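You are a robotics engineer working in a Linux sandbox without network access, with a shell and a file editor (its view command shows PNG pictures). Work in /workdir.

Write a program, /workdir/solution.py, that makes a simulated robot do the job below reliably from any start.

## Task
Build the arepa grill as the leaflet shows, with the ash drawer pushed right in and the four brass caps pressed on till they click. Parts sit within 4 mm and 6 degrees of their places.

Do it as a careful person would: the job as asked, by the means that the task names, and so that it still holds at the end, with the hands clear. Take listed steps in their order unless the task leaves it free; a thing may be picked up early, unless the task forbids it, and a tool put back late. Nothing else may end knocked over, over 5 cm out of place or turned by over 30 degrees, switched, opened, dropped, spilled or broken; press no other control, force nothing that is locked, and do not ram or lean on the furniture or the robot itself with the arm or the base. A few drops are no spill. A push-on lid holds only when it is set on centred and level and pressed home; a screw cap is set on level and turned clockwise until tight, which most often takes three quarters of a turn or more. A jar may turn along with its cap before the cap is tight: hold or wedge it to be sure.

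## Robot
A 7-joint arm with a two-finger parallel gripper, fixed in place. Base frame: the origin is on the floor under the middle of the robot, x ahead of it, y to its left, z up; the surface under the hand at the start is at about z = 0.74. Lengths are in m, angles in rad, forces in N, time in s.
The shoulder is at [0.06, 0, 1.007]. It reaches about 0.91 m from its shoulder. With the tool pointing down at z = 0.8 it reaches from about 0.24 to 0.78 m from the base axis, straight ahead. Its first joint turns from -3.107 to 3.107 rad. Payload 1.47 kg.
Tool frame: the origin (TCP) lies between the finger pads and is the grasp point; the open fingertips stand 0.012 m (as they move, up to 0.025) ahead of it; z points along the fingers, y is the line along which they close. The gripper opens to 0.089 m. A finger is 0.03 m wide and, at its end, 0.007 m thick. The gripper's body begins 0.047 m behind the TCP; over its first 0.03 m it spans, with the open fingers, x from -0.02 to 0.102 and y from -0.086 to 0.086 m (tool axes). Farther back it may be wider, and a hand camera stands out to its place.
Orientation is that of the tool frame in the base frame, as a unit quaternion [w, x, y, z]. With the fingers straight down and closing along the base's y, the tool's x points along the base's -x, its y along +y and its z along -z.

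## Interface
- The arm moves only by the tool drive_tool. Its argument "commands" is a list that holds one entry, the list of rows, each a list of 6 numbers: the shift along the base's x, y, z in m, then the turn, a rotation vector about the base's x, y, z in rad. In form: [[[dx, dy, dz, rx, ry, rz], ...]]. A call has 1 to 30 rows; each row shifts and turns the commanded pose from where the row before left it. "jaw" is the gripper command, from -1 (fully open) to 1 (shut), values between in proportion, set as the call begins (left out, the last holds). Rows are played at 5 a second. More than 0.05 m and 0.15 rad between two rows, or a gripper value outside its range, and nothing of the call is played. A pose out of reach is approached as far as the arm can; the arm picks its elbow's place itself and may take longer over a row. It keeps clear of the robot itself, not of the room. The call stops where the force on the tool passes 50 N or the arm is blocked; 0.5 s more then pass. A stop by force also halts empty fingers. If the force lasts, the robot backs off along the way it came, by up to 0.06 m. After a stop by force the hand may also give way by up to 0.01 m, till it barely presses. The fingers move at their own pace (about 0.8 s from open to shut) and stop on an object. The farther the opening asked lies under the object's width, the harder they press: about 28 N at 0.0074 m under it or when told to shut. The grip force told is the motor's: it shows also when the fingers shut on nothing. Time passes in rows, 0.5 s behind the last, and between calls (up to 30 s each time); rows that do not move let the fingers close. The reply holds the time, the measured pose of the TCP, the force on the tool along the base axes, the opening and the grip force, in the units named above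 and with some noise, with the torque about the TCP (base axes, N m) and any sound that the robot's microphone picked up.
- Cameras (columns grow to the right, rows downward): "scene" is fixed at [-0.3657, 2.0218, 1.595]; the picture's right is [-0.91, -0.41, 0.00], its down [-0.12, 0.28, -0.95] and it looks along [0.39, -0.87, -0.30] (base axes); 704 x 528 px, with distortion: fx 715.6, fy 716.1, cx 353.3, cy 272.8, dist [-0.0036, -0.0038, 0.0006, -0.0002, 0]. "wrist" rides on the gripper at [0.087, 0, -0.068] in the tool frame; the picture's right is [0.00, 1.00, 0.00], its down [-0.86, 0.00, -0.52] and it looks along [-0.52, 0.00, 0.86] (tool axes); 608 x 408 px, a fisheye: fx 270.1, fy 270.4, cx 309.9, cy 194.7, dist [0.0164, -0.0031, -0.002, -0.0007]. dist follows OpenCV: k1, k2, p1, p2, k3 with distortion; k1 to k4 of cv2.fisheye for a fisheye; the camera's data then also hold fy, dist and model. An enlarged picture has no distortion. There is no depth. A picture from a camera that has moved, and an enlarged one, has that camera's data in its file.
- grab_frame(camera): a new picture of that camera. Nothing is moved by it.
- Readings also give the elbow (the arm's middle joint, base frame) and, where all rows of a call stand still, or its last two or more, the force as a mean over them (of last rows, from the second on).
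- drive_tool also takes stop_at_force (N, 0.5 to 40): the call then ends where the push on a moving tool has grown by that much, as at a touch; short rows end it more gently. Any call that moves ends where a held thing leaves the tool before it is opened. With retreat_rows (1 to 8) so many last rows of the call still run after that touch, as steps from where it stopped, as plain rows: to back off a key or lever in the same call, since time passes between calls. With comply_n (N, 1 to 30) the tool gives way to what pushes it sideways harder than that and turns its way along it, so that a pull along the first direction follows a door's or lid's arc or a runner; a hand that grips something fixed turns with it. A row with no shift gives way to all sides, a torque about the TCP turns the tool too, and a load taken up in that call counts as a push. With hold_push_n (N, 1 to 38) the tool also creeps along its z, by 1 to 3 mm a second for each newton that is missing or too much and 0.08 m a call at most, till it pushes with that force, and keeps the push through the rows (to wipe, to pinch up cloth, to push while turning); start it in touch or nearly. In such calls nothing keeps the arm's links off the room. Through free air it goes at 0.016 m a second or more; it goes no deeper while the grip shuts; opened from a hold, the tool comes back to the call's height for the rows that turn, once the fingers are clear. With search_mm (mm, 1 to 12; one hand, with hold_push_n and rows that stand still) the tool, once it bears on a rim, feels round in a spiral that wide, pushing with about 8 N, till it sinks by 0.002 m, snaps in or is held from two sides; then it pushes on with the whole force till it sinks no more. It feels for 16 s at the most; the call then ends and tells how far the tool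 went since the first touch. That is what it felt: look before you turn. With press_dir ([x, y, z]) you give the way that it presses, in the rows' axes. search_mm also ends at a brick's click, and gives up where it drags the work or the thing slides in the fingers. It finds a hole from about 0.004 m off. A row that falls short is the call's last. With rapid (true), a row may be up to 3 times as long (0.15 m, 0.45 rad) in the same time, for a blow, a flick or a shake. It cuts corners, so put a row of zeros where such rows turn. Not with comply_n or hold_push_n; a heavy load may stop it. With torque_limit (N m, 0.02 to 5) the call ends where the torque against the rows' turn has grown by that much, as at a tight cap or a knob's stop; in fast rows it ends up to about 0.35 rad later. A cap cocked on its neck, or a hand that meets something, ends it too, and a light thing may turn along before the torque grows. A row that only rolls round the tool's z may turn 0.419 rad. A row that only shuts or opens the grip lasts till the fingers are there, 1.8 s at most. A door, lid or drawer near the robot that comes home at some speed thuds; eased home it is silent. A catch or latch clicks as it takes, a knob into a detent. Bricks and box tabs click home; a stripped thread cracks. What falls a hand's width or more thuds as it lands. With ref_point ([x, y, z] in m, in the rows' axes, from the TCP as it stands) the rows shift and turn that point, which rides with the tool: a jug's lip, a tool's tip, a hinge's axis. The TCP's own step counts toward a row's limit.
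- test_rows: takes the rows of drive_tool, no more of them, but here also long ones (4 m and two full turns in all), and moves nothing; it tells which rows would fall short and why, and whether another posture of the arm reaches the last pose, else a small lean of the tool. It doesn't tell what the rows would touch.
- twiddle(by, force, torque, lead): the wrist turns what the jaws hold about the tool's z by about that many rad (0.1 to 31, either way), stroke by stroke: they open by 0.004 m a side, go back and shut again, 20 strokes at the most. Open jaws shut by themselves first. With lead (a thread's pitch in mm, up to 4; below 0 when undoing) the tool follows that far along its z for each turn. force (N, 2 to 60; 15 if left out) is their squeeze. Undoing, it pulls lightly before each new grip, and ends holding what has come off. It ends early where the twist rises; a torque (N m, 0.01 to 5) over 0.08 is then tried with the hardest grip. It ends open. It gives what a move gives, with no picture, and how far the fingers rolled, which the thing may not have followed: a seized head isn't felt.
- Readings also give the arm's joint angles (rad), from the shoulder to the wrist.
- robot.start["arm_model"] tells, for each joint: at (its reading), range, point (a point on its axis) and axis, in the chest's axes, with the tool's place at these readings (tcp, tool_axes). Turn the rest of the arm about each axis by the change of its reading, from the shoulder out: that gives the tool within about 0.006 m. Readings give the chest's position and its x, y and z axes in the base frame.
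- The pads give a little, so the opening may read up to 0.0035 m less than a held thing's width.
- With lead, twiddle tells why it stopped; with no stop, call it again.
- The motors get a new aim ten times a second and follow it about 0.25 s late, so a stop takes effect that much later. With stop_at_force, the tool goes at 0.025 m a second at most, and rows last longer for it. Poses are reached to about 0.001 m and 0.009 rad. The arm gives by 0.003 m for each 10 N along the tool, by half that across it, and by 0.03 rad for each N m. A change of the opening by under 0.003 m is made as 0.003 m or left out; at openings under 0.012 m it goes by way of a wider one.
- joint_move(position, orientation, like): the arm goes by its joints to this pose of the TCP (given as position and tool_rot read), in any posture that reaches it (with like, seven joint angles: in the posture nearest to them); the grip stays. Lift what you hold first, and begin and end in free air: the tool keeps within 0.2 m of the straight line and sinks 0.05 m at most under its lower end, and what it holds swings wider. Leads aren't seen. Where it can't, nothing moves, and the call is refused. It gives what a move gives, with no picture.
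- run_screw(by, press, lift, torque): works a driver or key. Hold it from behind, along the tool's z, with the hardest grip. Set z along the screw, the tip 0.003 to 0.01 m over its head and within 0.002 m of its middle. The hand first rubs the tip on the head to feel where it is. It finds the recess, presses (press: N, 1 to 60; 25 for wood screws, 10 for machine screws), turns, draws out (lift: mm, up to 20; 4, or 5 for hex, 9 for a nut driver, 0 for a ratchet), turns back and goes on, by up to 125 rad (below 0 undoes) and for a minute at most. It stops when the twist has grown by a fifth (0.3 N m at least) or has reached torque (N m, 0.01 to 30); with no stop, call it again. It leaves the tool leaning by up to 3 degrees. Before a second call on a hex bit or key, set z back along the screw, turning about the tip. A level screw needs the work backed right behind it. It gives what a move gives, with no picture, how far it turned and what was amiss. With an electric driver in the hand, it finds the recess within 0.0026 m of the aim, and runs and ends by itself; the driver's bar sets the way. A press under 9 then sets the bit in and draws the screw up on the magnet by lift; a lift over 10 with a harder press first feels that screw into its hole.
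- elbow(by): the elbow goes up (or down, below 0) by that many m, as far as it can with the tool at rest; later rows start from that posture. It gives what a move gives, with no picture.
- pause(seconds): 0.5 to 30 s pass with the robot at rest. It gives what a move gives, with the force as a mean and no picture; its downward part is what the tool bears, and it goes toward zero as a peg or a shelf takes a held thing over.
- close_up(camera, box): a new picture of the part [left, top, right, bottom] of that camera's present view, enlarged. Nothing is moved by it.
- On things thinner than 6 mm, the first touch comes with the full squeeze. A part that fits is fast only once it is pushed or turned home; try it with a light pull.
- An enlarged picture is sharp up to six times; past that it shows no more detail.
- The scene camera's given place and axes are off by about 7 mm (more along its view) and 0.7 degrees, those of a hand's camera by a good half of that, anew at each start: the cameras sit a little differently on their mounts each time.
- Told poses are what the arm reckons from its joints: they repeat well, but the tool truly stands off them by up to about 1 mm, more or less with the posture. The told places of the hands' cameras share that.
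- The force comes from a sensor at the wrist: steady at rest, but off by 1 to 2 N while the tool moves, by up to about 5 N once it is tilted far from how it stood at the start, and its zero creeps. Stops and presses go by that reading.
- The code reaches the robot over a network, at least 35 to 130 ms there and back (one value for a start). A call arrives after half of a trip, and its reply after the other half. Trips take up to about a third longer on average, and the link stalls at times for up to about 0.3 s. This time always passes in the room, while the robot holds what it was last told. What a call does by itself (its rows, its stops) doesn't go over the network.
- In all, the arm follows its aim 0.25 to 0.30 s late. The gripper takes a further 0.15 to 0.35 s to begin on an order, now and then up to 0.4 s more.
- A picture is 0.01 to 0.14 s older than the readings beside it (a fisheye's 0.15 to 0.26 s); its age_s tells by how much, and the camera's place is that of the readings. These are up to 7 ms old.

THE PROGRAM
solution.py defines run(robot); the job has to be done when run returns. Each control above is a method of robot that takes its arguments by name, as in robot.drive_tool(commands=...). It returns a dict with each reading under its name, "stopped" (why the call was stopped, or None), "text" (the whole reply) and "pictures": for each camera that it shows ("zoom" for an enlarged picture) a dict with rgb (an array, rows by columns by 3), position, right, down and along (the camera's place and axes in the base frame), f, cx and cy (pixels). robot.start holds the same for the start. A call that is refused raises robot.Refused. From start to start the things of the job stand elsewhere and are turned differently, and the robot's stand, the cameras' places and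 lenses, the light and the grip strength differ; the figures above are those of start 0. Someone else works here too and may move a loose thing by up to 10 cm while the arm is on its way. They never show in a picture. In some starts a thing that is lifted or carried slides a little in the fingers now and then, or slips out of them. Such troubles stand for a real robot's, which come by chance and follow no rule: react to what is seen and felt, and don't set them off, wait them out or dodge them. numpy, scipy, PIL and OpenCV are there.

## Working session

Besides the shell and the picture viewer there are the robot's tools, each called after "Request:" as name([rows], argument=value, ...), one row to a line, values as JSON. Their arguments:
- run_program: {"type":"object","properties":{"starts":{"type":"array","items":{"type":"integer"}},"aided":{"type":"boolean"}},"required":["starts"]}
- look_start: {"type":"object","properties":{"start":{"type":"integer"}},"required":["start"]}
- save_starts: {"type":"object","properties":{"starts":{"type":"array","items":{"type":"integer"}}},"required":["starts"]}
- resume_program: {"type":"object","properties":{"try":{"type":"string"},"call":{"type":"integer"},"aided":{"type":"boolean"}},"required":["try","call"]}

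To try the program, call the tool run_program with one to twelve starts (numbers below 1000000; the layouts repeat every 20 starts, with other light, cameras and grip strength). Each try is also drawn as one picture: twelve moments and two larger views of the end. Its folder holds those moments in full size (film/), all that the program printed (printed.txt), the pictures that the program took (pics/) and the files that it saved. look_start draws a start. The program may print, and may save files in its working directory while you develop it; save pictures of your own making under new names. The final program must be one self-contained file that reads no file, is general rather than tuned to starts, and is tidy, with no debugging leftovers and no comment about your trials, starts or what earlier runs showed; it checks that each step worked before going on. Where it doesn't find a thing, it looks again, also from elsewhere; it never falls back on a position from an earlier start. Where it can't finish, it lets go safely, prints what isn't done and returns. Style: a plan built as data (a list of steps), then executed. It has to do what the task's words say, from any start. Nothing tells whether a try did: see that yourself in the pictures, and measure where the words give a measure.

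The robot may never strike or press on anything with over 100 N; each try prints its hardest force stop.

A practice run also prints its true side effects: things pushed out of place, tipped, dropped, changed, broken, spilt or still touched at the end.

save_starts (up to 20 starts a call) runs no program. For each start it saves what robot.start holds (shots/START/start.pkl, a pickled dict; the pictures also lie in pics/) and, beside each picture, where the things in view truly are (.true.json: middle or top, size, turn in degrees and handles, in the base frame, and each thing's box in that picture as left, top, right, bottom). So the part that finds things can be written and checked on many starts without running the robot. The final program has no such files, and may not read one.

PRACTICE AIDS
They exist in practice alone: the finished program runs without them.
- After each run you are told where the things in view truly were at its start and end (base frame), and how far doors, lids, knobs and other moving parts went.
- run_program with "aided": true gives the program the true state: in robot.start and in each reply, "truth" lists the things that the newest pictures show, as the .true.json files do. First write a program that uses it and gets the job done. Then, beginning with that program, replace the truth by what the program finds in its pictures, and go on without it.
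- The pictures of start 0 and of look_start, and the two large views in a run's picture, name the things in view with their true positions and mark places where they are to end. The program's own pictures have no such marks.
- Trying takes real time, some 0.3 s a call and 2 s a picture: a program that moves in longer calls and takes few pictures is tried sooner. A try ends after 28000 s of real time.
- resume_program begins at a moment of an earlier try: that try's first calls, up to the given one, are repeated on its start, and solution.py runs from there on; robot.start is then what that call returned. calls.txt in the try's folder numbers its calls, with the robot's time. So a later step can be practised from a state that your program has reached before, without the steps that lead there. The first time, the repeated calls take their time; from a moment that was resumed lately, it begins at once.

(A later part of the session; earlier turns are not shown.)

```bash
cd /workdir && cat src/10_geom.py src/20_models.py src/40_arm.py
```

```text
"""Builds the arepa grill.

The hand camera surveys the bench, and solid models of the kit's parts are fitted to the edges in
its pictures. The steps of the leaflet are listed in PLAN; each is carried out, checked by sight or
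by feel, and tried again where the check fails. Poses are 4 x 4 matrices, lengths are in metres,
except in the parts' models, which are written in millimetres.
"""
import itertools
from collections import namedtuple
from functools import lru_cache

import cv2
import numpy as np
from scipy import ndimage, sparse
from scipy.sparse import csgraph
from scipy.spatial import ConvexHull
from scipy.spatial.transform import Rotation

MM = 0.001
DEG = np.pi / 180


# ---------------------------------------------------------------------------------------- poses

def shift(x=0.0, y=0.0, z=0.0):
    pose = np.eye(4)
    pose[:3, 3] = x, y, z
    return pose


def turn(x=0.0, y=0.0, z=0.0):
    pose = np.eye(4)
    pose[:3, :3] = cv2.Rodrigues(np.array([x, y, z], float))[0]
    return pose


def twist(six):
    return shift(*six[:3]) @ turn(*six[3:6])


def flat(x, y, z, yaw):
    return shift(x, y, z) @ turn(z=yaw)


def inv(pose):
    return np.linalg.inv(pose)


def apply(pose, points):
    return np.asarray(points, float) @ pose[:3, :3].T + pose[:3, 3]


def wrap(angle, period=2 * np.pi):
    return (angle + period / 2) % period - period / 2


def yaw_of(pose):
    return np.arctan2(pose[1, 0], pose[0, 0])


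def tilt_of(pose):
    return np.arccos(np.clip(pose[2, 2], -1, 1))


def unit(vectors):
    return vectors / np.maximum(np.linalg.norm(vectors, axis=-1, keepdims=True), 1e-12)


def step_between(start, end):
    """The shift and the turn, along the base's axes, that lead from one pose to another."""
    spin = Rotation.from_matrix(end[:3, :3] @ start[:3, :3].T).as_rotvec()
    return np.r_[end[:3, 3] - start[:3, 3], spin]


def stepped(pose, step):
    moved = turn(*step[3:]) @ pose
    moved[:3, 3] = pose[:3, 3] + step[:3]
    return moved


def apart(one, other):
    """The distance and the angle between two poses."""
    step = step_between(one, other)
    return np.linalg.norm(step[:3]), np.linalg.norm(step[3:])


# --------------------------------------------------------------------------------------- solids

def box(x, y, z):
    """The corners of a box; each side is a (from, to) pair or a half width."""
    spans = [(-side, side) if np.isscalar(side) else side for side in (x, y, z)]
    return np.array(list(itertools.product(*spans)), float)


def lathe(*rings, sides=24):
    """The corners of a solid that is round about z; each ring is (radius, height)."""
    angles = np.arange(sides) * 2 * np.pi / sides
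    return np.array([(r * np.cos(a), r * np.sin(a), z) for r, z in rings for a in angles])


def mirrored(solids, axes):
    for axis in axes:
        solids = solids + [s * np.where(np.arange(3) == "xyz".index(axis), -1, 1) for s in solids]
    return solids


class Shape:
    """A union of convex solids, each given by its corners in millimetres; round ones have no creases."""

    def __init__(self, solids):
        self.solids = [solid * MM for solid in solids]
        self.corners = np.vstack(self.solids)
        planes, edges, sides, creases, self.first_plane = [], [], [], [], []
        first_corner = 0
        for solid in self.solids:
            hull = ConvexHull(solid)
            same = np.abs(hull.equations[:, None] - hull.equations[None]).max(axis=2) < 1e-6
            kept, face = np.unique(same.argmax(axis=1), return_inverse=True)
            for i, k in itertools.product(range(len(face)), range(3)):
                j = hull.neighbors[i, k]
                if i < j and face[i] != face[j]:
                    edges.append(first_corner + np.delete(hull.simplices[i], k))
                    sides.append((len(planes) + face[i], len(planes) + face[j]))
                    creases.append(len(solid) < 30 and hull.equations[i, :3] @ hull.equations[j, :3] < 0.9)
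            self.first_plane.append(len(planes))
            planes.extend(hull.equations[kept])
            first_corner += len(solid)
        self.planes, self.edges, self.sides, self.creases = map(np.array, (planes, edges, sides, creases))
        self.middle = (self.corners.min(axis=0) + self.corners.max(axis=0)) / 2
        self.radius = np.linalg.norm(self.corners - self.middle, axis=1).max()

    def beside(self, points, margin):
        """Which points lie within a margin of the shape's bounding box."""
        return (np.abs(points - self.middle) < np.ptp(self.corners, axis=0) / 2 + margin).all(axis=1)

    def distance(self, points):
        """About how far each point lies outside the shape; below zero inside it."""
        heights = points @ self.planes[:, :3].T + self.planes[:, 3]
        return np.maximum.reduceat(heights, self.first_plane, axis=1).min(axis=1)

    def skin(self, spacing):
        """Points spread over the shape's surface."""
        points = []
        for solid in self.solids:
            for a, b, c in solid[ConvexHull(solid).simplices]:
                n = int(max(np.linalg.norm([b - a, c - b, a - c], axis=1)) / spacing) + 1
                points += [(i * a + j * b + (n - i - j) * c) / n for i in range(n + 1) for j in range(n + 1 - i)]
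        points = np.array(points)
        return points[np.unique(np.floor(points / spacing), axis=0, return_index=True)[1]]

    def cast(self, eye, rays):
        """How far each unit ray from the eye runs to the shape, and the normal that it meets."""
        depth, normal = np.full(len(rays), np.inf), np.zeros((len(rays), 3))
        near = np.flatnonzero(np.linalg.norm(np.cross(rays, self.middle - eye), axis=1) < self.radius)
        if len(near):
            slope = rays[near] @ self.planes[:, :3].T
            slope[np.abs(slope) < 1e-12] = 1e-12
            run = -(self.planes[:, :3] @ eye + self.planes[:, 3]) / slope
            inward = np.where(slope < 0, run, -np.inf)
            enter = np.maximum.reduceat(inward, self.first_plane, axis=1)
            leave = np.minimum.reduceat(np.where(slope > 0, run, np.inf), self.first_plane, axis=1)
            depth[near] = np.where((enter < leave) & (enter > 0), enter, np.inf).min(axis=1)
            normal[near] = self.planes[(inward == depth[near, None]).argmax(axis=1), :3]
        return depth, normal

    def edge_samples(self, eye, spacing):
        """Places along the outlines and creases that face the eye: edge numbers and fractions."""
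        facing = (self.planes[:, :3] @ eye + self.planes[:, 3] > 0)[self.sides]
        chosen = np.flatnonzero((facing[:, 0] != facing[:, 1]) | (facing.all(axis=1) & self.creases))
        ends = self.corners[self.edges[chosen]]
        counts = np.round(np.linalg.norm(ends[:, 1] - ends[:, 0], axis=1) / spacing + 0.25).astype(int)
        fractions = [(np.arange(n) + 0.5) / max(n, 1) for n in counts]
        return np.repeat(chosen, counts), np.concatenate(fractions)


def joined(things):
    """One shape made of several (shape, pose) pairs."""
    return Shape([apply(pose, solid) / MM for shape, pose in things for solid in shape.solids])

# ------------------------------------------------------------------- the kit, in millimetres

SOCKET_X, SOCKET_Y, SOCKET_TOP, PLATE_TOP, STOP_Y, RAIL_X = 105, 70, 34, 12, 65.5, 79.4
TENON, POST_TOP, PEG_TOP = 20, 115, 123
PANEL_TOP, NOTCH_FLOOR, LEDGE_TOP = 94, 84, 28
NOTCHES, CRADLES = [30 * k - 75 for k in range(6)], [28 * k - 70 for k in range(6)]
KNOB_Y, DRAWER_FRONT, DRAWER_BACK, DRAWER_RIM = -68, -45, 79, 16.9
CAP_TOP = 18


def base_solids():
    wall = np.vstack([box(11, (7, 11), (PLATE_TOP, 32.5)), box(11, (8.4, 11), (32.5, SOCKET_TOP))])
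    socket = [apply(flat(SOCKET_X, SOCKET_Y, 0, k * 90 * DEG), wall) for k in range(4)]
    rail = np.vstack([box((RAIL_X - 3.6, RAIL_X + 3.6), (-70, 62), (PLATE_TOP, 20)), box((82, 83), (-87, -70), (PLATE_TOP, 20))])
    stop = box(60, (STOP_Y - 2.5, STOP_Y + 2.5), (PLATE_TOP, 22))
    return [box(124.8, 89.7, (8, PLATE_TOP)), stop, *mirrored([rail], "x"), *mirrored(socket, "xy")]


def post_solids():
    rib = np.vstack([box((2, 11), (2, 11), (TENON, 110)), box((4.2, 11), (4.2, 11), (110, POST_TOP))])
    peg = lathe((4, POST_TOP), (4, PEG_TOP - 1), (3, PEG_TOP), sides=16)
    return [*mirrored([rib], "xy"), box(4, 4, (TENON, POST_TOP)), box(6.7, 6.7, (0, TENON)), peg]


def sheet_solid(half_length, top):
    return np.vstack([box(half_length - 3, 1.5, (0, 3)), box(half_length, 1.5, (3, top))])


def side_solids():
    feet = np.r_[-99.5, np.add.outer(NOTCHES, [-5.5, 5.5]).ravel(), 99.5].reshape(-1, 2)
    tops = np.r_[-99.5, np.add.outer(NOTCHES, [-7.2, 7.2]).ravel(), 99.5].reshape(-1, 2)
    teeth = [np.vstack([box(tuple(foot), 1.5, (NOTCH_FLOOR, 91.5)), box(tuple(top), 1.5, (91.5, PANEL_TOP))])
             for foot, top in zip(feet, tops)]
    return [sheet_solid(99.5, NOTCH_FLOOR), *teeth]


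def drawer_solids():
    length, wall = (DRAWER_FRONT, DRAWER_BACK), (3, DRAWER_RIM)
    walls = [box(74.8, (DRAWER_FRONT + 0.2, DRAWER_FRONT + 2.8), wall), box(74.8, (DRAWER_BACK - 2.8, DRAWER_BACK - 0.2), wall),
             *mirrored([box((72.2, 74.8), (DRAWER_FRONT + 0.2, DRAWER_BACK - 0.2), wall)], "x")]
    knob = np.vstack([box(15 - x, 11 - y, 8.7 - z) for x, y, z in ((0, 3, 3), (3, 0, 3), (3, 3, 0), (1.2, 1.2, 1.2))])
    return [*walls, box(75, length, (0, 3)), knob + (0, KNOB_Y, 10.3), box(4, (-58, DRAWER_FRONT), (7, 13))]


def grate_solids():
    frame = [*mirrored([box((98.6, 101.5), 56, (0, 20.5))], "x"), *mirrored([box(101.5, (53, 56), (0, 20.5))], "y")]
    handle = [box(5.7, 52.6, (37.5, 43)), *mirrored([box(5.7, (50, 52.6), (0, 40))], "y")]
    return [*frame, *handle, *(box((14 * k - 3.1, 14 * k + 3.1), 56, (0, 2.5)) for k in range(-6, 7))]


def bar_solids():
    collar = lathe((4.9, 73.5), (7.4, 75.5), (7.4, 77), (3.8, 79.9), sides=16)
    return [solid[:, [0, 2, 1]] for solid in (lathe((4.9, -74), (4.9, 74), sides=20), *mirrored([collar], "z"))]


def holder_solids():
    spans = np.r_[-84, np.add.outer(CRADLES, [-5.8, 5.8]).ravel(), 84].reshape(-1, 2)
    return [box(87.5, 67.5, (0, 10)), *mirrored([box(tuple(span), (39.8, 49.6), (10, 26)) for span in spans], "y")]


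def cap_solids():
    dome = [(19.33 * np.sin(a), 19.33 * np.cos(a) - 1.33) for a in np.linspace(46.4, 6, 4) * DEG]
    return [lathe((14, 0), *dome, sides=20)]


SHAPES = {
    "base": Shape(base_solids()),
    "post": Shape(post_solids()),
    "side panel": Shape(side_solids()),
    "end panel": Shape([sheet_solid(64.5, PANEL_TOP), box(40, 9.5, (24.5, LEDGE_TOP))]),
    "drawer": Shape(drawer_solids()),
    "grate": Shape(grate_solids()),
    "bar": Shape(bar_solids()),
    "cap": Shape(cap_solids()),
    "rack": Shape([box(154, 115, (0, 10))]),
    "holder": Shape(holder_solids()),
}


def part_pose(x, y, z, yaw=0):
    return flat(x * MM, y * MM, z * MM, yaw * DEG)


# Where the parts stand in the rack and lie in the bar holder when the kit is unpacked.
PACKED = {
    "rack": [*(("post", part_pose(-124, y, 12)) for y in (-81, -27, 27, 81)),
             *(("end panel", part_pose(x, 6, 10, 90)) for x in (-26, 24)),
             *(("side panel", part_pose(x, 6, 10, 90)) for x in (80, 130))],
    "holder": [("bar", part_pose(x, 0, 25)) for x in CRADLES],
}

FINGER_REACH = ([0, 8, 31, 45, 67, 89], [24.5, 25, 25, 23.5, 19.5, 12])


def fingertip(opening):
    """How far the fingertips stand ahead of the TCP."""
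    return np.interp(opening / MM, *FINGER_REACH) * MM


@lru_cache(maxsize=None)
def finger_shape(opening):
    """The fingers and the front of the gripper's body, in the tool's axes."""
    inner, tip = opening / MM / 2 - 0.3, fingertip(opening) / MM + 0.5
    pad = box(15.5, (inner, inner + 7.6), (tip - 42, tip))
    back = box(9.5, (inner + 6, inner + 14), (tip - 50, tip - 13))
    links = np.vstack([box(16, (inner + 4, inner + 19), (tip - 54, tip - 42)), box(17, (10, 54 + 0.7 * inner), (-55, -44))])
    return Shape(mirrored([pad, back, links], "y") + [box(21, 55, (-77, -47))])


@lru_cache(maxsize=None)
def hand_points(opening):
    """Points on the surface of the hand, and how much room each one needs, in the tool's axes."""
    rear = Shape([np.vstack([box(21, 55, (-77, -47)), lathe((40, -135))]), lathe((46, -230), (40, -135)),
                  box((-58, -36), 17, (-122, -80)), box((72, 106), 15, (-94, -56))])
    points = np.vstack([finger_shape(opening).skin(4 * MM), rear.skin(8 * MM)])
    return points, np.interp(points[:, 2], [-45 * MM, -15 * MM], [5 * MM, 0])


@lru_cache(maxsize=None)
def packed_shape(name):
    """A thing's shape, with the parts that it holds when the kit is unpacked."""
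    return joined([(SHAPES[name], np.eye(4)), *((SHAPES[part], pose) for part, pose in PACKED.get(name, ()))])

# ------------------------------------------------------------------------------------------ arm

FULL_OPENING = 0.0888
SHOULDER = np.array([0.06, 0.0, 1.007])
CAMERA_SLANT = 31 * DEG
STILL = np.zeros(6)


class Trouble(Exception):
    """A step did not go as it should."""


def hand(point, yaw, lean=0.0):
    """A tool pose, fingers down. The camera is on the side that yaw points to; lean swings the
    fingers toward that side."""
    return flat(*point, yaw) @ turn(x=np.pi) @ turn(y=lean)


def heading(tool):
    """The yaw of a tool pose."""
    return np.arctan2(tool[0, 1], -tool[1, 1])


def bearing(pose):
    """The direction from the shoulder to a pose, seen from above."""
    return np.arctan2(pose[1, 3], pose[0, 3] - SHOULDER[0])


def wrist_roll(tool):
    """About how far the last joint is turned in this pose."""
    return wrap(bearing(tool @ shift(z=-0.2)) - heading(tool))


def stretch(tool):
    """How far the wrist is from the shoulder in this pose."""
    axis = tool[:3, 2]
    out = tool[:3, 3] - 0.247 * axis - SHOULDER
    return np.hypot(np.linalg.norm(np.cross(out, axis)) - 0.076, out @ axis)


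def within_reach(tool):
    return 0.14 < stretch(tool) < 0.638 and abs(wrist_roll(tool)) < 163 * DEG


def pulled_in(tool):
    """The pose, shifted level toward the arm's base, or away from it, as far as the reach demands."""
    for _ in range(100):
        if 0.16 < stretch(tool) < 0.638:
            break
        tool = shift(*np.sign(0.4 - stretch(tool)) * 4 * MM * unit(tool[:2, 3] - SHOULDER[:2])) @ tool
    return tool


class Arm:
    """The robot's controls in terms of poses."""

    def __init__(self, robot):
        self.robot = robot
        self.read(robot.start)
        self.aim = self.pose
        self.mount_error = np.eye(4)
        self.wide = View(robot.start["pictures"]["wrist"], [], self.mount_error)
        self.mount = inv(self.pose) @ self.wide.told

    def read(self, reply):
        self.pose = shift(*reply["position"])
        self.pose[:3, :3] = Rotation.from_quat(np.roll(reply["tool_rot"], -1)).as_matrix()
        self.opening = reply["grip_width"]
        self.force = np.array(reply.get("mean force", reply["wrist_force"]))
        self.roll = reply["joint angles"][-1]
        self.stopped, self.text = reply["stopped"], reply["text"]

    def drive(self, rows, **options):
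        """Plays the rows; tells whether all of them were played and reached."""
        for first in range(0, len(rows), 30):
            some = rows[first:first + 30]
            self.read(self.robot.drive_tool(commands=[[list(map(float, row)) for row in some]], **options))
            if self.stopped or "out of reach" in self.text:
                self.aim = self.pose
                return False
            for row in some:
                self.aim = stepped(self.aim, row)
        return True

    def rows_through(self, goals, pace):
        """Rows that lead through the poses, each leg eased in and out, within the wrist's roll."""
        rows, start, roll = [], self.aim, self.roll
        for goal in goals:
            swing = wrap(heading(goal) - heading(start))
            roll += wrap(wrist_roll(goal) - wrist_roll(start) + swing) - swing
            if abs(roll) > 185 * DEG:
                swing, roll = swing + np.sign(roll) * 2 * np.pi, wrap(roll)
            rest = step_between(start, stepped(goal, np.r_[0, 0, 0, 0, 0, -swing]))
            count = int(max(np.linalg.norm(rest[:3]) / 0.048, (abs(swing) + np.linalg.norm(rest[3:])) / 0.145) / pace) + 1
            shares = np.r_[0.5, np.ones(count - 1), 0.5] if count > 1 else np.ones(1)
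            last = start
            for done in np.cumsum(shares) / shares.sum():
                here = stepped(stepped(start, rest * done), np.r_[0, 0, 0, 0, 0, swing * done])
                rows.append(step_between(last, here))
                last = here
            start = goal
        return rows

    def move(self, *goals, pace=1.0, opening=None):
        """Goes through free air and comes to rest."""
        options = {} if opening is None else {"jaw": 1 - 2 * opening / FULL_OPENING}
        if not self.drive(self.rows_through(goals, pace) + [STILL, STILL], **options):
            raise Trouble("the arm was stopped on its way" if self.stopped else "a pose is out of reach")
        self.aim = self.pose

    def settle(self, goal):
        """Goes through free air to a pose near by, and corrects what is left over."""
        for _ in range(3):
            distance, angle = apart(self.pose, goal)
            if distance < 0.35 * MM and angle < 0.2 * DEG:
                break
            self.move(goal, pace=0.5)

    def feel(self, goal, force, stride=5 * MM, **options):
        """Goes straight and slowly toward a pose till the push has grown by force; tells whether
        it got there."""
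        step = step_between(self.aim, goal)
        count = int(max(np.linalg.norm(step[:3]) / stride, np.linalg.norm(step[3:]) / 0.05)) + 1
        return self.drive([step / count] * count, stop_at_force=force, **options)

    def grip(self, opening):
        self.drive([STILL], jaw=1 - 2 * opening / FULL_OPENING)

    def unfold(self, goal):
        """Goes to a pose with the elbow straight up, whatever the posture was."""
        like = [float(bearing(goal)), 0, 0, 1.5, 0, 1.5, float(wrist_roll(goal))]
        orientation = np.roll(Rotation.from_matrix(goal[:3, :3]).as_quat(), 1)
        self.read(self.robot.joint_move(position=goal[:3, 3].tolist(), orientation=orientation.tolist(), like=like))
        self.aim = self.pose

    def view(self, picture):
        return View(picture, [(finger_shape(round(self.opening, 3)), self.pose)], self.mount_error)

    def look(self):
        """The hand camera's whole picture."""
        self.wide = self.view(self.robot.grab_frame(camera="wrist")["pictures"]["wrist"])
        self.mount = inv(self.pose) @ self.wide.told
        return self.wide

    def look_at(self, points, margin=8):
        """An enlarged picture that holds the points."""
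        size = np.array(self.wide.rgb.shape[1::-1])
        pixels = self.wide.lens(apply(inv(self.pose @ self.mount @ self.mount_error), points))
        pixels = np.clip(pixels, self.wide.centre - 190, self.wide.centre + 190)
        middle = (pixels.min(axis=0) + pixels.max(axis=0)) / 2
        half = np.maximum(np.ptp(pixels, axis=0) / 2 + margin, 45)
        frame = np.r_[np.maximum(middle - half, 0), np.minimum(middle + half, size)]
        return self.view(self.robot.close_up(camera="wrist", box=[int(v) for v in frame])["pictures"]["zoom"])
```

```bash
cd /workdir && cat src/45_scene.py dev/spy.py mk.sh
```

```text
# ------------------------------------------------------------------------------- what is known

class Thing:
    """A part or a fixture. Its pose is kept relative to what carries it, if anything does."""

    def __init__(self, name, pose, carrier=None):
        self.name, self.shape, self.carrier = name, SHAPES[name], carrier
        self.pose = pose

    @property
    def pose(self):
        return self.local if self.carrier is None else self.carrier.pose @ self.local

    @pose.setter
    def pose(self, pose):
        self.local = pose if self.carrier is None else inv(self.carrier.pose) @ pose

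    def hand_over(self, carrier):
        pose, self.carrier = self.pose, carrier
        self.pose = pose

    def corners(self):
        return apply(self.pose, self.shape.corners)


class Scene:
    """The things of the job, the bench's top, and the clutter that has to be left alone."""

    CLUTTER_HEIGHT = 0.22

    def __init__(self, height):
        self.height, self.things = height, []
        self.to_edge = self.to_clutter = np.ones(GRID.shape[:2])

    def named(self, *names):
        return [thing for thing in self.things if thing.name in names]

    def group(self, thing):
        """A thing and all that it carries."""
        return [other for other in self.things if thing in (other, other.carrier)]

    def group_shape(self, thing):
        return joined([(other.shape, inv(thing.pose) @ other.pose) for other in self.group(thing)])

    def solids(self, without=()):
        return [(thing.shape, thing.pose) for thing in self.things if thing not in without]

    def cover(self, things):
        return np.any([np.zeros(GRID.shape[:2], bool)] + [footprint(t.shape, t.pose) for t in things], axis=0)

    def room(self, tool, opening, solids):
        """How much room the hand has to spare among the solids, the clutter and the bench."""
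        points, needed = hand_points(round(opening, 3))
        points = apply(tool, points)
        above = points[:, 2] - self.height
        gaps = np.minimum(above, np.maximum(values_at(self.to_clutter, points) - 10 * MM, above - self.CLUTTER_HEIGHT))
        for shape, pose in solids:
            local = apply(inv(pose), points)
            near = np.flatnonzero(shape.beside(local, 20 * MM))
            gaps[near] = np.minimum(gaps[near], shape.distance(local[near]))
        return (gaps - needed).min()


# ---------------------------------------------------------------------------------------- grips

# pose: the tool's pose in the part. strain: the same while a slot still holds the part askew.
Grip = namedtuple("Grip", "cost pose strain width opening")


def grips(point, yaws, width, opening, leans=(0,), cost=0.0):
    """Grips with the fingertips at a point of a part; millimetres and degrees."""
    poses = [(lean, hand(np.array(point) * MM, yaw * DEG, lean * DEG) @ shift(z=-fingertip(width * MM)))
             for yaw in yaws for lean in leans]
    return [Grip(cost + abs(lean) / 30, pose, pose, width * MM, opening * MM) for lean, pose in poses]


def panel_grips():
    """Grips on a panel's top edge. Those that lean, sit off centre or use up the slot's play reach farther."""
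    found = []
    for yaw, (lean, depth), offset in itertools.product((0, 180), ((0, 32), (25, 24), (45, 15)), (0, 25)):
        along = (25 * np.sin(lean * DEG) - offset) * np.cos(yaw * DEG)
        plain = grips((along, 0, PANEL_TOP - depth), [yaw], 3, 26, [lean], offset / 25)[0]
        found.append(plain)
        for side, skew in itertools.product((-1, 1), (0, 4, 8, 11)):
            pivot = shift(*plain.pose[:3, 3])
            strain = (turn(x=side * 2.5 * DEG) @ pivot @ turn(z=side * np.cos(yaw * DEG) * skew * DEG)
                      @ inv(pivot) @ plain.pose)
            found.append(plain._replace(cost=plain.cost + 0.7 + skew / 5, strain=strain))
    return found


def wall_grips():
    """Grips on the drawer's walls; they do to carry it, but not to slide it in."""
    walls = [((0, DRAWER_BACK - 1.3), 0, 1.0), ((0, DRAWER_FRONT + 1.3), 0, 1.0), ((73.5, 14), 90, 0.8), ((-73.5, 14), 90, 0.8)]
    found = []
    for (middle, along, length), side, lean, offset in itertools.product(walls, (0, 180), (0, 20, 35, 48), (0, 20, 42)):
        yaw = (along + side) * DEG
        x, y = np.array(middle) + (12 - offset * length) * np.array([np.cos(yaw), np.sin(yaw)])
        found += grips((x, y, 4.5 + 15 * np.sin(lean * DEG)), [along + side], 2.6, 26, [lean], 0.5 + offset / 25)
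    return found


def rib_grips(sense):
    """Grips on the ribs of the base. A pinch does to slide it (sense 0) but not to turn it; for that the
    fingers stay apart, and bear on the rib from either side like a spanner."""
    found = []
    for middle, along, width in (((0, STOP_Y), 0, 5), ((RAIL_X, 0), 90, 7.2), ((-RAIL_X, 0), 90, 7.2)):
        for yaw, offset in itertools.product((along, along + 180), [0] if sense else range(-40, 41, 20)):
            point = apply(flat(*middle, PLATE_TOP + 2, along * DEG), [offset, 0, 0])
            if sense:
                bearing_on, loose = grips(point, (yaw + 66 * sense, yaw + 48 * sense), 70, 70)
                found.append(bearing_on._replace(strain=loose.pose))
            else:
                found += grips(point, [yaw], width, 26)
    return found


# grips: those with which the part can be put in its place. turns: the yaws that leave it looking the
# same. entry: how far above its seat it meets the grill. lift: how far it is drawn out of its packing.
Kind = namedtuple("Kind", "grips turns entry lift")
QUARTERS, HALVES, TWELFTHS = range(0, 360, 90), (0, 180), range(0, 360, 30)
KINDS = {
    "post": Kind(grips((0, 0, 78), QUARTERS, 22, 42), QUARTERS, 20 * MM, 25 * MM),
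    "side panel": Kind(panel_grips(), HALVES, 95 * MM, 25 * MM),
    "end panel": Kind(panel_grips(), HALVES, 95 * MM, 25 * MM),
    "drawer": Kind(grips((0, KNOB_Y - 5, 7.5), [-90], 30, 50, (-18,)), [0], 10 * MM, 10 * MM),
    "grate": Kind(grips((0, 0, 22), (90, 270), 11.4, 40, (0, 20)), HALVES, 67 * MM, 10 * MM),
    "bar": Kind(grips((0, 0, -6), (90, 270), 9.8, 20), HALVES, 10 * MM, 15 * MM),
    "cap": Kind(grips((0, 0, 3), TWELFTHS, 28, 48), TWELFTHS, 8 * MM, 10 * MM),
}
CARRYING_GRIPS = {name: kind.grips for name, kind in KINDS.items()} | {"drawer": KINDS["drawer"].grips + wall_grips()}
BACK_OFF = shift(z=-58 * MM)


def usable(scene, grip, tool, solids, rise):
    """Whether the hand can come to a pose, work there, and rise from it."""
    return (all(within_reach(pose) for pose in (tool, tool @ BACK_OFF, shift(z=rise) @ tool))
            and scene.room(tool, grip.opening, solids) > 0)


def choose_grip(scene, part, choices, goals, start=None):
    """The best grip that serves where the part is and at one of the goals, with that goal; or None."""
    kind, others = KINDS[part.name], scene.solids(without=[part])
    start = part.pose if start is None else start
    pairs = [(grip.cost + 0.3 * abs(wrist_roll(start @ grip.pose)) + 0.3 * abs(wrist_roll(goal @ grip.pose)), i, j)
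             for i, grip in enumerate(choices) if within_reach(start @ grip.strain) for j, goal in enumerate(goals)]
    ruled_out = set()
    for _, i, j in sorted(pairs):
        grip, goal = choices[i], goals[j]
        if i in ruled_out or not usable(scene, grip, start @ grip.strain, [*others, (part.shape, start)], kind.lift):
            ruled_out.add(i)
        elif usable(scene, grip, goal @ grip.pose, [*others, (part.shape, goal)], kind.entry + 20 * MM):
            return grip, goal
    return None


# ------------------------------------------------------------------------- room on the bench

COARSE = GRID[::2, ::2]


def lattice(x, y, spacing=12):
    """Points that fill a rectangle, given as for box()."""
    (x0, y0, _), (x1, y1, _) = box(x, y, 0)[[0, -1]]
    xs, ys = (np.linspace(a, b, int((b - a) / spacing) + 2) for a, b in ((x0, x1), (y0, y1)))
    return MM * np.array([(x, y, 0) for x in xs for y in ys])


def least_under(field, points, yaws):
    """For each yaw and each coarse cell: the field's least value under the points, laid there."""
    field, result = field[::2, ::2].astype(np.float32), []
    for yaw in yaws:
        cells = np.rint(apply(turn(z=yaw), points)[:, :2] / (2 * CELL)).astype(int)
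        kernel = np.zeros([2 * np.abs(cells).max() + 1] * 2, np.uint8)
        kernel[tuple((cells + len(kernel) // 2).T)] = 1
        result.append(cv2.erode(field, kernel))
    return np.array(result)


def free_spots(scene, part, kept_free):
    """Poses in which a part can lie on the bench with room round it, the nearest first."""
    others = [thing for thing in scene.things if thing is not part]
    field = np.minimum.reduce([distance_from(scene.cover(others)), distance_from(kept_free) + 15 * MM,
                               scene.to_clutter - 15 * MM, scene.to_edge + 10 * MM])
    low, high = part.shape.corners.min(axis=0) / MM, part.shape.corners.max(axis=0) / MM
    yaws = yaw_of(part.pose) + (np.zeros(1) if part.name == "cap" else np.array(TWELFTHS) * DEG)
    room = least_under(field, lattice((low[0], high[0]), (low[1], high[1])), yaws)[:, ::4, ::4]
    places = COARSE[::4, ::4]
    out = np.linalg.norm(places - SHOULDER[:2], axis=2)
    cost = (np.linalg.norm(places - part.pose[:2, 3], axis=2) + 0.05 * np.abs(wrap(yaws - yaws[0]))[:, None, None]
            + 10 * np.maximum(45 * MM - room, 0) + 3 * np.maximum(out - 0.58, 0))
    spots = np.argwhere((room > 22 * MM) & (out > 0.28) & (out < 0.7))
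    return [flat(*places[i, j], scene.height, yaws[k]) for k, i, j in spots[np.argsort(cost[tuple(spots.T)])]]


BASE_AREA = lattice(125, 90)
LANE_AREA = lattice(78, (-245, -90))
DRAWER_SEAT = part_pose(0, STOP_Y - 2.5 - DRAWER_BACK, PLATE_TOP)
DRAWER_RUN = 145 * MM


def workable(base, spare=0):
    """Whether the arm reaches all of the grill, and can slide the drawer in, with the base so posed."""
    knob = base @ DRAWER_SEAT @ KINDS["drawer"].grips[0].pose
    entry = base @ shift(y=-DRAWER_RUN, z=0.06) @ DRAWER_SEAT @ KINDS["drawer"].grips[0].pose
    corners = apply(base, box(SOCKET_X, SOCKET_Y, (240, 240))[::2] * MM)
    return (max(abs(wrist_roll(knob)), abs(wrist_roll(entry))) < (160 - 7 * spare) * DEG
            and 0.17 + 0.01 * spare < stretch(entry) < 0.6
            and all(stretch(hand(corner, 0)) < 0.62 - 0.01 * spare for corner in corners))


SENSES = (None, 0, 1, -1)


def shortest_ways(allowed, toll, start):
    """The cost of the way from start to each allowed (yaw, x, y) cell, and the node before each node.

    Each cell has a node for each of the SENSES: let go, being slid, being turned left, or right."""
    count = len(toll)
    nodes, cells = np.full(allowed.shape, -1), np.arange(count)
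    nodes[allowed] = cells
    links = []
    for layer, sense in list(enumerate(SENSES))[1:]:
        first = layer * count
        links += [(np.full(count, 0.1), cells, first + cells), (np.full(count, 0.1), first + cells, cells)]
        for move in itertools.product([sense], (-1, 0, 1), (-1, 0, 1)):
            origin = np.roll(nodes, move, axis=(0, 1, 2))[allowed]
            linked = np.flatnonzero(origin >= 0)
            length = np.linalg.norm(np.multiply(move, (8, 5, 5))) * MM
            links.append((length * toll[linked], first + origin[linked], first + linked))
    lengths, *ends = map(np.concatenate, zip(*links))
    graph = sparse.csr_matrix((lengths, ends), shape=(len(SENSES) * count,) * 2)
    way, before = csgraph.dijkstra(graph, indices=nodes[start], return_predecessors=True)
    return way[:count], before


def base_route(scene):
    """The legs, each a sense and a list of poses, by which the base is brought to where it can be built
    up with the drawer's lane free.

    The route keeps off what is fixed. Caps and the grate are gone round where that is cheap."""
    base = scene.named("base")[0]
    about = [thing for thing in scene.things if thing not in scene.group(base)]
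    yaws = yaw_of(base.pose) + np.arange(0, 360, 5) * DEG
    fixed = scene.cover([thing for thing in about if thing.name not in ("cap", "grate")])
    fixed = np.minimum(distance_from(fixed), scene.to_clutter - 10 * MM)
    grate = distance_from(scene.cover([thing for thing in about if thing.name == "grate"]))
    room, inland = least_under(fixed, BASE_AREA, yaws), scene.to_edge[::2, ::2]
    start = (0, *np.rint((base.pose[:2, 3] - COARSE[0, 0]) / (2 * CELL)).astype(int))
    allowed = ((room > min(room[start], 3 * MM) - 3 * MM) & (inland > min(0.09, inland[start[1:]] - 5 * MM))
               & (np.linalg.norm(COARSE - base.pose[:2, 3], axis=2) < 0.22))
    k, i, j = np.nonzero(allowed)
    places, angles = COARSE[i, j] - COARSE[start[1:]] + base.pose[:2, 3], yaws[k]

    def lack(field, area, wanted):
        return np.clip(1 - least_under(field, area, yaws)[allowed] / wanted, 0, 1) ** 2

    def caps_near(area, wanted):
        count = 0
        for cap in (thing for thing in about if thing.name == "cap"):
            local = ((cap.pose[:2, 3] - places) @ [1, 1j]) * np.exp(-1j * angles)
            local = np.column_stack([local.real, local.imag])
            gap = np.linalg.norm(local - np.clip(local, area[0, :2], area[-1, :2]), axis=1)
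            count = count + np.clip((wanted - gap) / (12 * MM) + 1, 0, 1)
        return count

    toll = (1 + 25 * np.clip(1 - room[allowed] / 0.02, 0, 1.5) ** 2 + 6 * caps_near(BASE_AREA, 0.022)
            + 8 * lack(grate, BASE_AREA, 0.02))
    way, before = shortest_ways(allowed, toll, start)
    unfit = (6 * lack(fixed, BASE_AREA, 0.025) + 12 * lack(fixed, LANE_AREA, 0.025)
             + 8 * lack(scene.to_clutter, BASE_AREA, 0.075) + 6 * lack(scene.to_edge, BASE_AREA, 0.015)
             + 0.5 * (caps_near(BASE_AREA, 0.056) + caps_near(LANE_AREA, 0.022))
             + lack(grate, BASE_AREA, 0.02) + lack(grate, LANE_AREA, 0.02) + 0.5 * (way > 0))
    goals = np.flatnonzero((np.abs(wrap(angles + 90 * DEG)) < 70 * DEG) & np.isfinite(way))
    for node in goals[np.argsort((way + unfit)[goals])]:
        if workable(flat(*places[node], scene.height, angles[node]), spare=way[node] > 0):
            path, legs = [node], []
            while before[path[0]] >= 0:
                path.insert(0, before[path[0]])
            for sense, leg in itertools.groupby(path, lambda node: SENSES[node // len(way)]):
                cells = np.array(list(leg)) % len(way)
                steps = np.pad(np.column_stack([places[cells], np.unwrap(angles[cells])]), ((2, 2), (0, 0)), mode="edge")
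                steps = ndimage.gaussian_filter1d(steps, 1.2, axis=0)
                legs.append((sense, [flat(x, y, scene.height, yaw) for x, y, yaw in steps]))
            return legs[1::2]
    raise Trouble("there is no room to build the grill")


def working_area(route):
    """The cells that the base sweeps along some poses, and those that the hand needs round the last."""
    def area(pose, points):
        return filled(GRID.shape[:2], cell_of(apply(pose, points)))

    swept = grown(np.any([area(pose, BASE_AREA) for pose in route], axis=0) | area(route[-1], LANE_AREA), 6 * MM)
    return swept, grown(area(route[-1], BASE_AREA), 40 * MM)

# ---- development only: logging
import pickle as _pk, time as _time
_S={'n':0,'robot':None,'fits':[],'calls':0,'clock':0,'truth':None}
def _f(a,k=1000,d=1): return '['+' '.join(f'{x*k:.{d}f}' for x in a)+']'
_read0=Arm.read
def _read(self,reply):
    _read0(self,reply); _S['clock']=reply.get('clock',0)
    extra={k:v for k,v in reply.items() if 'sound' in k or 'heard' in k}
    if reply.get('stopped') or extra or 'out of reach' in reply['text']:
        print(f"    c{_S['calls']} t{_S['clock']:.0f} at {_f(reply['position'])} F{_f(self.force,1)} w{self.opening*1000:.1f} {'touch' if 'as much as was asked' in (reply.get('stopped') or '') else reply.get('stopped')} {extra or ''}",'OUT OF REACH' if 'out of reach' in reply['text'] else '')
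    new={k for k in set(reply)-_S.setdefault('keys',set(reply)) if not k.startswith(('stopped in','mean','joints all'))}
    if new: print('    new keys',{k:reply[k] for k in new if k!='pictures'}); _S['keys']|=new
Arm.read=_read
class _Robot:
    def __init__(s,r): s._r=r; s.start=r.start; s.Refused=r.Refused
    def __getattr__(s,n):
        f=getattr(s._r,n)
        def g(**k):
            _S['calls']+=1; r=f(**k)
            if 'truth' in r: _S['truth']=r['truth']
            for w in ('click','thud','crack','heard','sound'):
                if w in r['text'].lower(): print(f"    c{_S['calls']} SOUND",[l for l in r['text'].splitlines() if w in l.lower()]); break
            open('texts.txt','a').write(f"--{_S['calls']} {n} { {a:b for a,b in k.items() if a!='commands'} }\n{r['text']}\n")
            return r
        return g
_sight0=Builder.sight
def _sight(self,thing,view,spread,pivot=None,**k):
    before=thing.pose; rs=[]
    global fit
    f0=fit
    def f1(*a,**kk):
        r=f0(*a,**kk); rs.append(r); return r
    fit=f1
    try: ok=_sight0(self,thing,view,spread,pivot,**k)
    finally: fit=f0
    r=min(rs,key=lambda r:np.abs(r.pose-thing.pose).sum()) if ok else max(rs,key=lambda r:r.support)
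    P=np.eye(4) if pivot is None else pivot
    d=step_between(np.eye(4),inv(before@P)@r.pose@P); _S['n']+=1
    tr=''
    if _S['truth']:
        c=apply(r.pose,thing.shape.middle); key={'side panel':'notched','end panel':'ledged'}.get(thing.name,thing.name)
        ts=[t for t in _S['truth'] if key in t['name']]
        if ts:
            t=min(ts,key=lambda t:np.linalg.norm(c-t['centre'])); tr=f" vs truth {_f(c-t['centre'])} yaw {wrap(yaw_of(r.pose)/DEG-t['yaw'],90):.1f} tilt {t['tilt']}"
    print(f"  s{_S['n']} c{_S['calls']} {thing.name}{' (held)' if thing is self.held else ''} sup {'>'.join('%.2f'%x.support for x in rs)}/{r.samples}{'' if ok else ' UNSEEN'} d{_f(d[:3])}{_f(d[3:],1/DEG)}{tr}")
    _pk.dump(dict(name=thing.name,rgb=cv2.imencode('.jpg',view.rgb,[1,97])[1],focal=view.focal,centre=view.centre,fisheye=view.fisheye,pose=view.pose,told=view.told,tool=self.arm.pose,opening=self.arm.opening,
        before=before,after=r.pose,spread=spread,pivot=pivot,group=[(t.name,inv(thing.pose)@t.pose) for t in self.scene.group(thing)],
        others=[(t.name,t.pose) for t in self.scene.things if t not in self.scene.group(thing)]),open(f"s{_S['n']:03d}.pkl",'wb'))
    return ok
Builder.sight=_sight
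def _wrap(cls,name,show):
    f=getattr(cls,name)
    def g(self,*a,**k):
        show(self,*a); return f(self,*a,**k)
    setattr(cls,name,g)
_wrap(Builder,'take',lambda s,p,g:print(f"  take {p.name} {_f(p.pose[:3,3])} cost {g.cost:.1f} lean {tilt_of(g.pose@turn(x=np.pi))/DEG:.0f} strain {apart(g.pose,g.strain)[1]/DEG:.0f} stretch {stretch(p.pose@g.strain):.3f} roll {wrist_roll(p.pose@g.strain)/DEG:.0f}"))
_wrap(Builder,'drag',lambda s,k,r:print(f"  drag {k} {len(r)} from {_f(r[0][:2,3])} {yaw_of(r[0])/DEG:.0f} to {_f(r[-1][:2,3])} {yaw_of(r[-1])/DEG:.0f}"))
_wrap(Builder,'let_go',lambda s,*a:print(f"  let go at {_f((inv(s.base.pose)@s.held.pose)[:3,3])} F{_f(s.arm.force,1)} w{s.arm.opening*1000:.1f}"))
_push0=Builder.push
def _push(self,*a):
    r=_push0(self,*a); print(f"  push short {r*1000:.1f}"); return r
Builder.push=_push
_wrap(Builder,'place_base',lambda s:print(f"  height {s.scene.height:.4f} mount {_f(s.arm.mount_error[:3,3])}"))
def _titled(step):
    def g(b,*a):
        print(f"== {step.title} c{_S['calls']} t{_S['clock']:.0f} cpu{_time.process_time():.0f}")
        _pk.dump(dict(height=b.scene.height,err=b.arm.mount_error,things=[(t.name,t.pose,None if t.carrier is None else 'arm' if t.carrier is b.arm else b.scene.things.index(t.carrier)) for t in b.scene.things],
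            edge=b.scene.to_edge.astype(np.float16),clutter=b.scene.to_clutter.astype(np.float16)),open(f"state_{_S['calls']:04d}.pkl",'wb'))
        return getattr(b,step.action.__name__)(*a)
    return step._replace(action=g)
PLAN=[_titled(s) for s in PLAN]
_run0=run
def run(robot):
    _run0(_Robot(robot)); print("\n"*40+f"END c{_S['calls']} t{_S['clock']:.0f} cpu{_time.process_time():.0f}")
#!/bin/sh
# ./mk.sh -> dev build with logging; ./mk.sh final -> clean build
cd /workdir; if [ "$1" = final ]; then cat src/*.py > solution.py; else cat src/*.py dev/spy.py $1 > solution.py; fi; python -m py_compile solution.py
```

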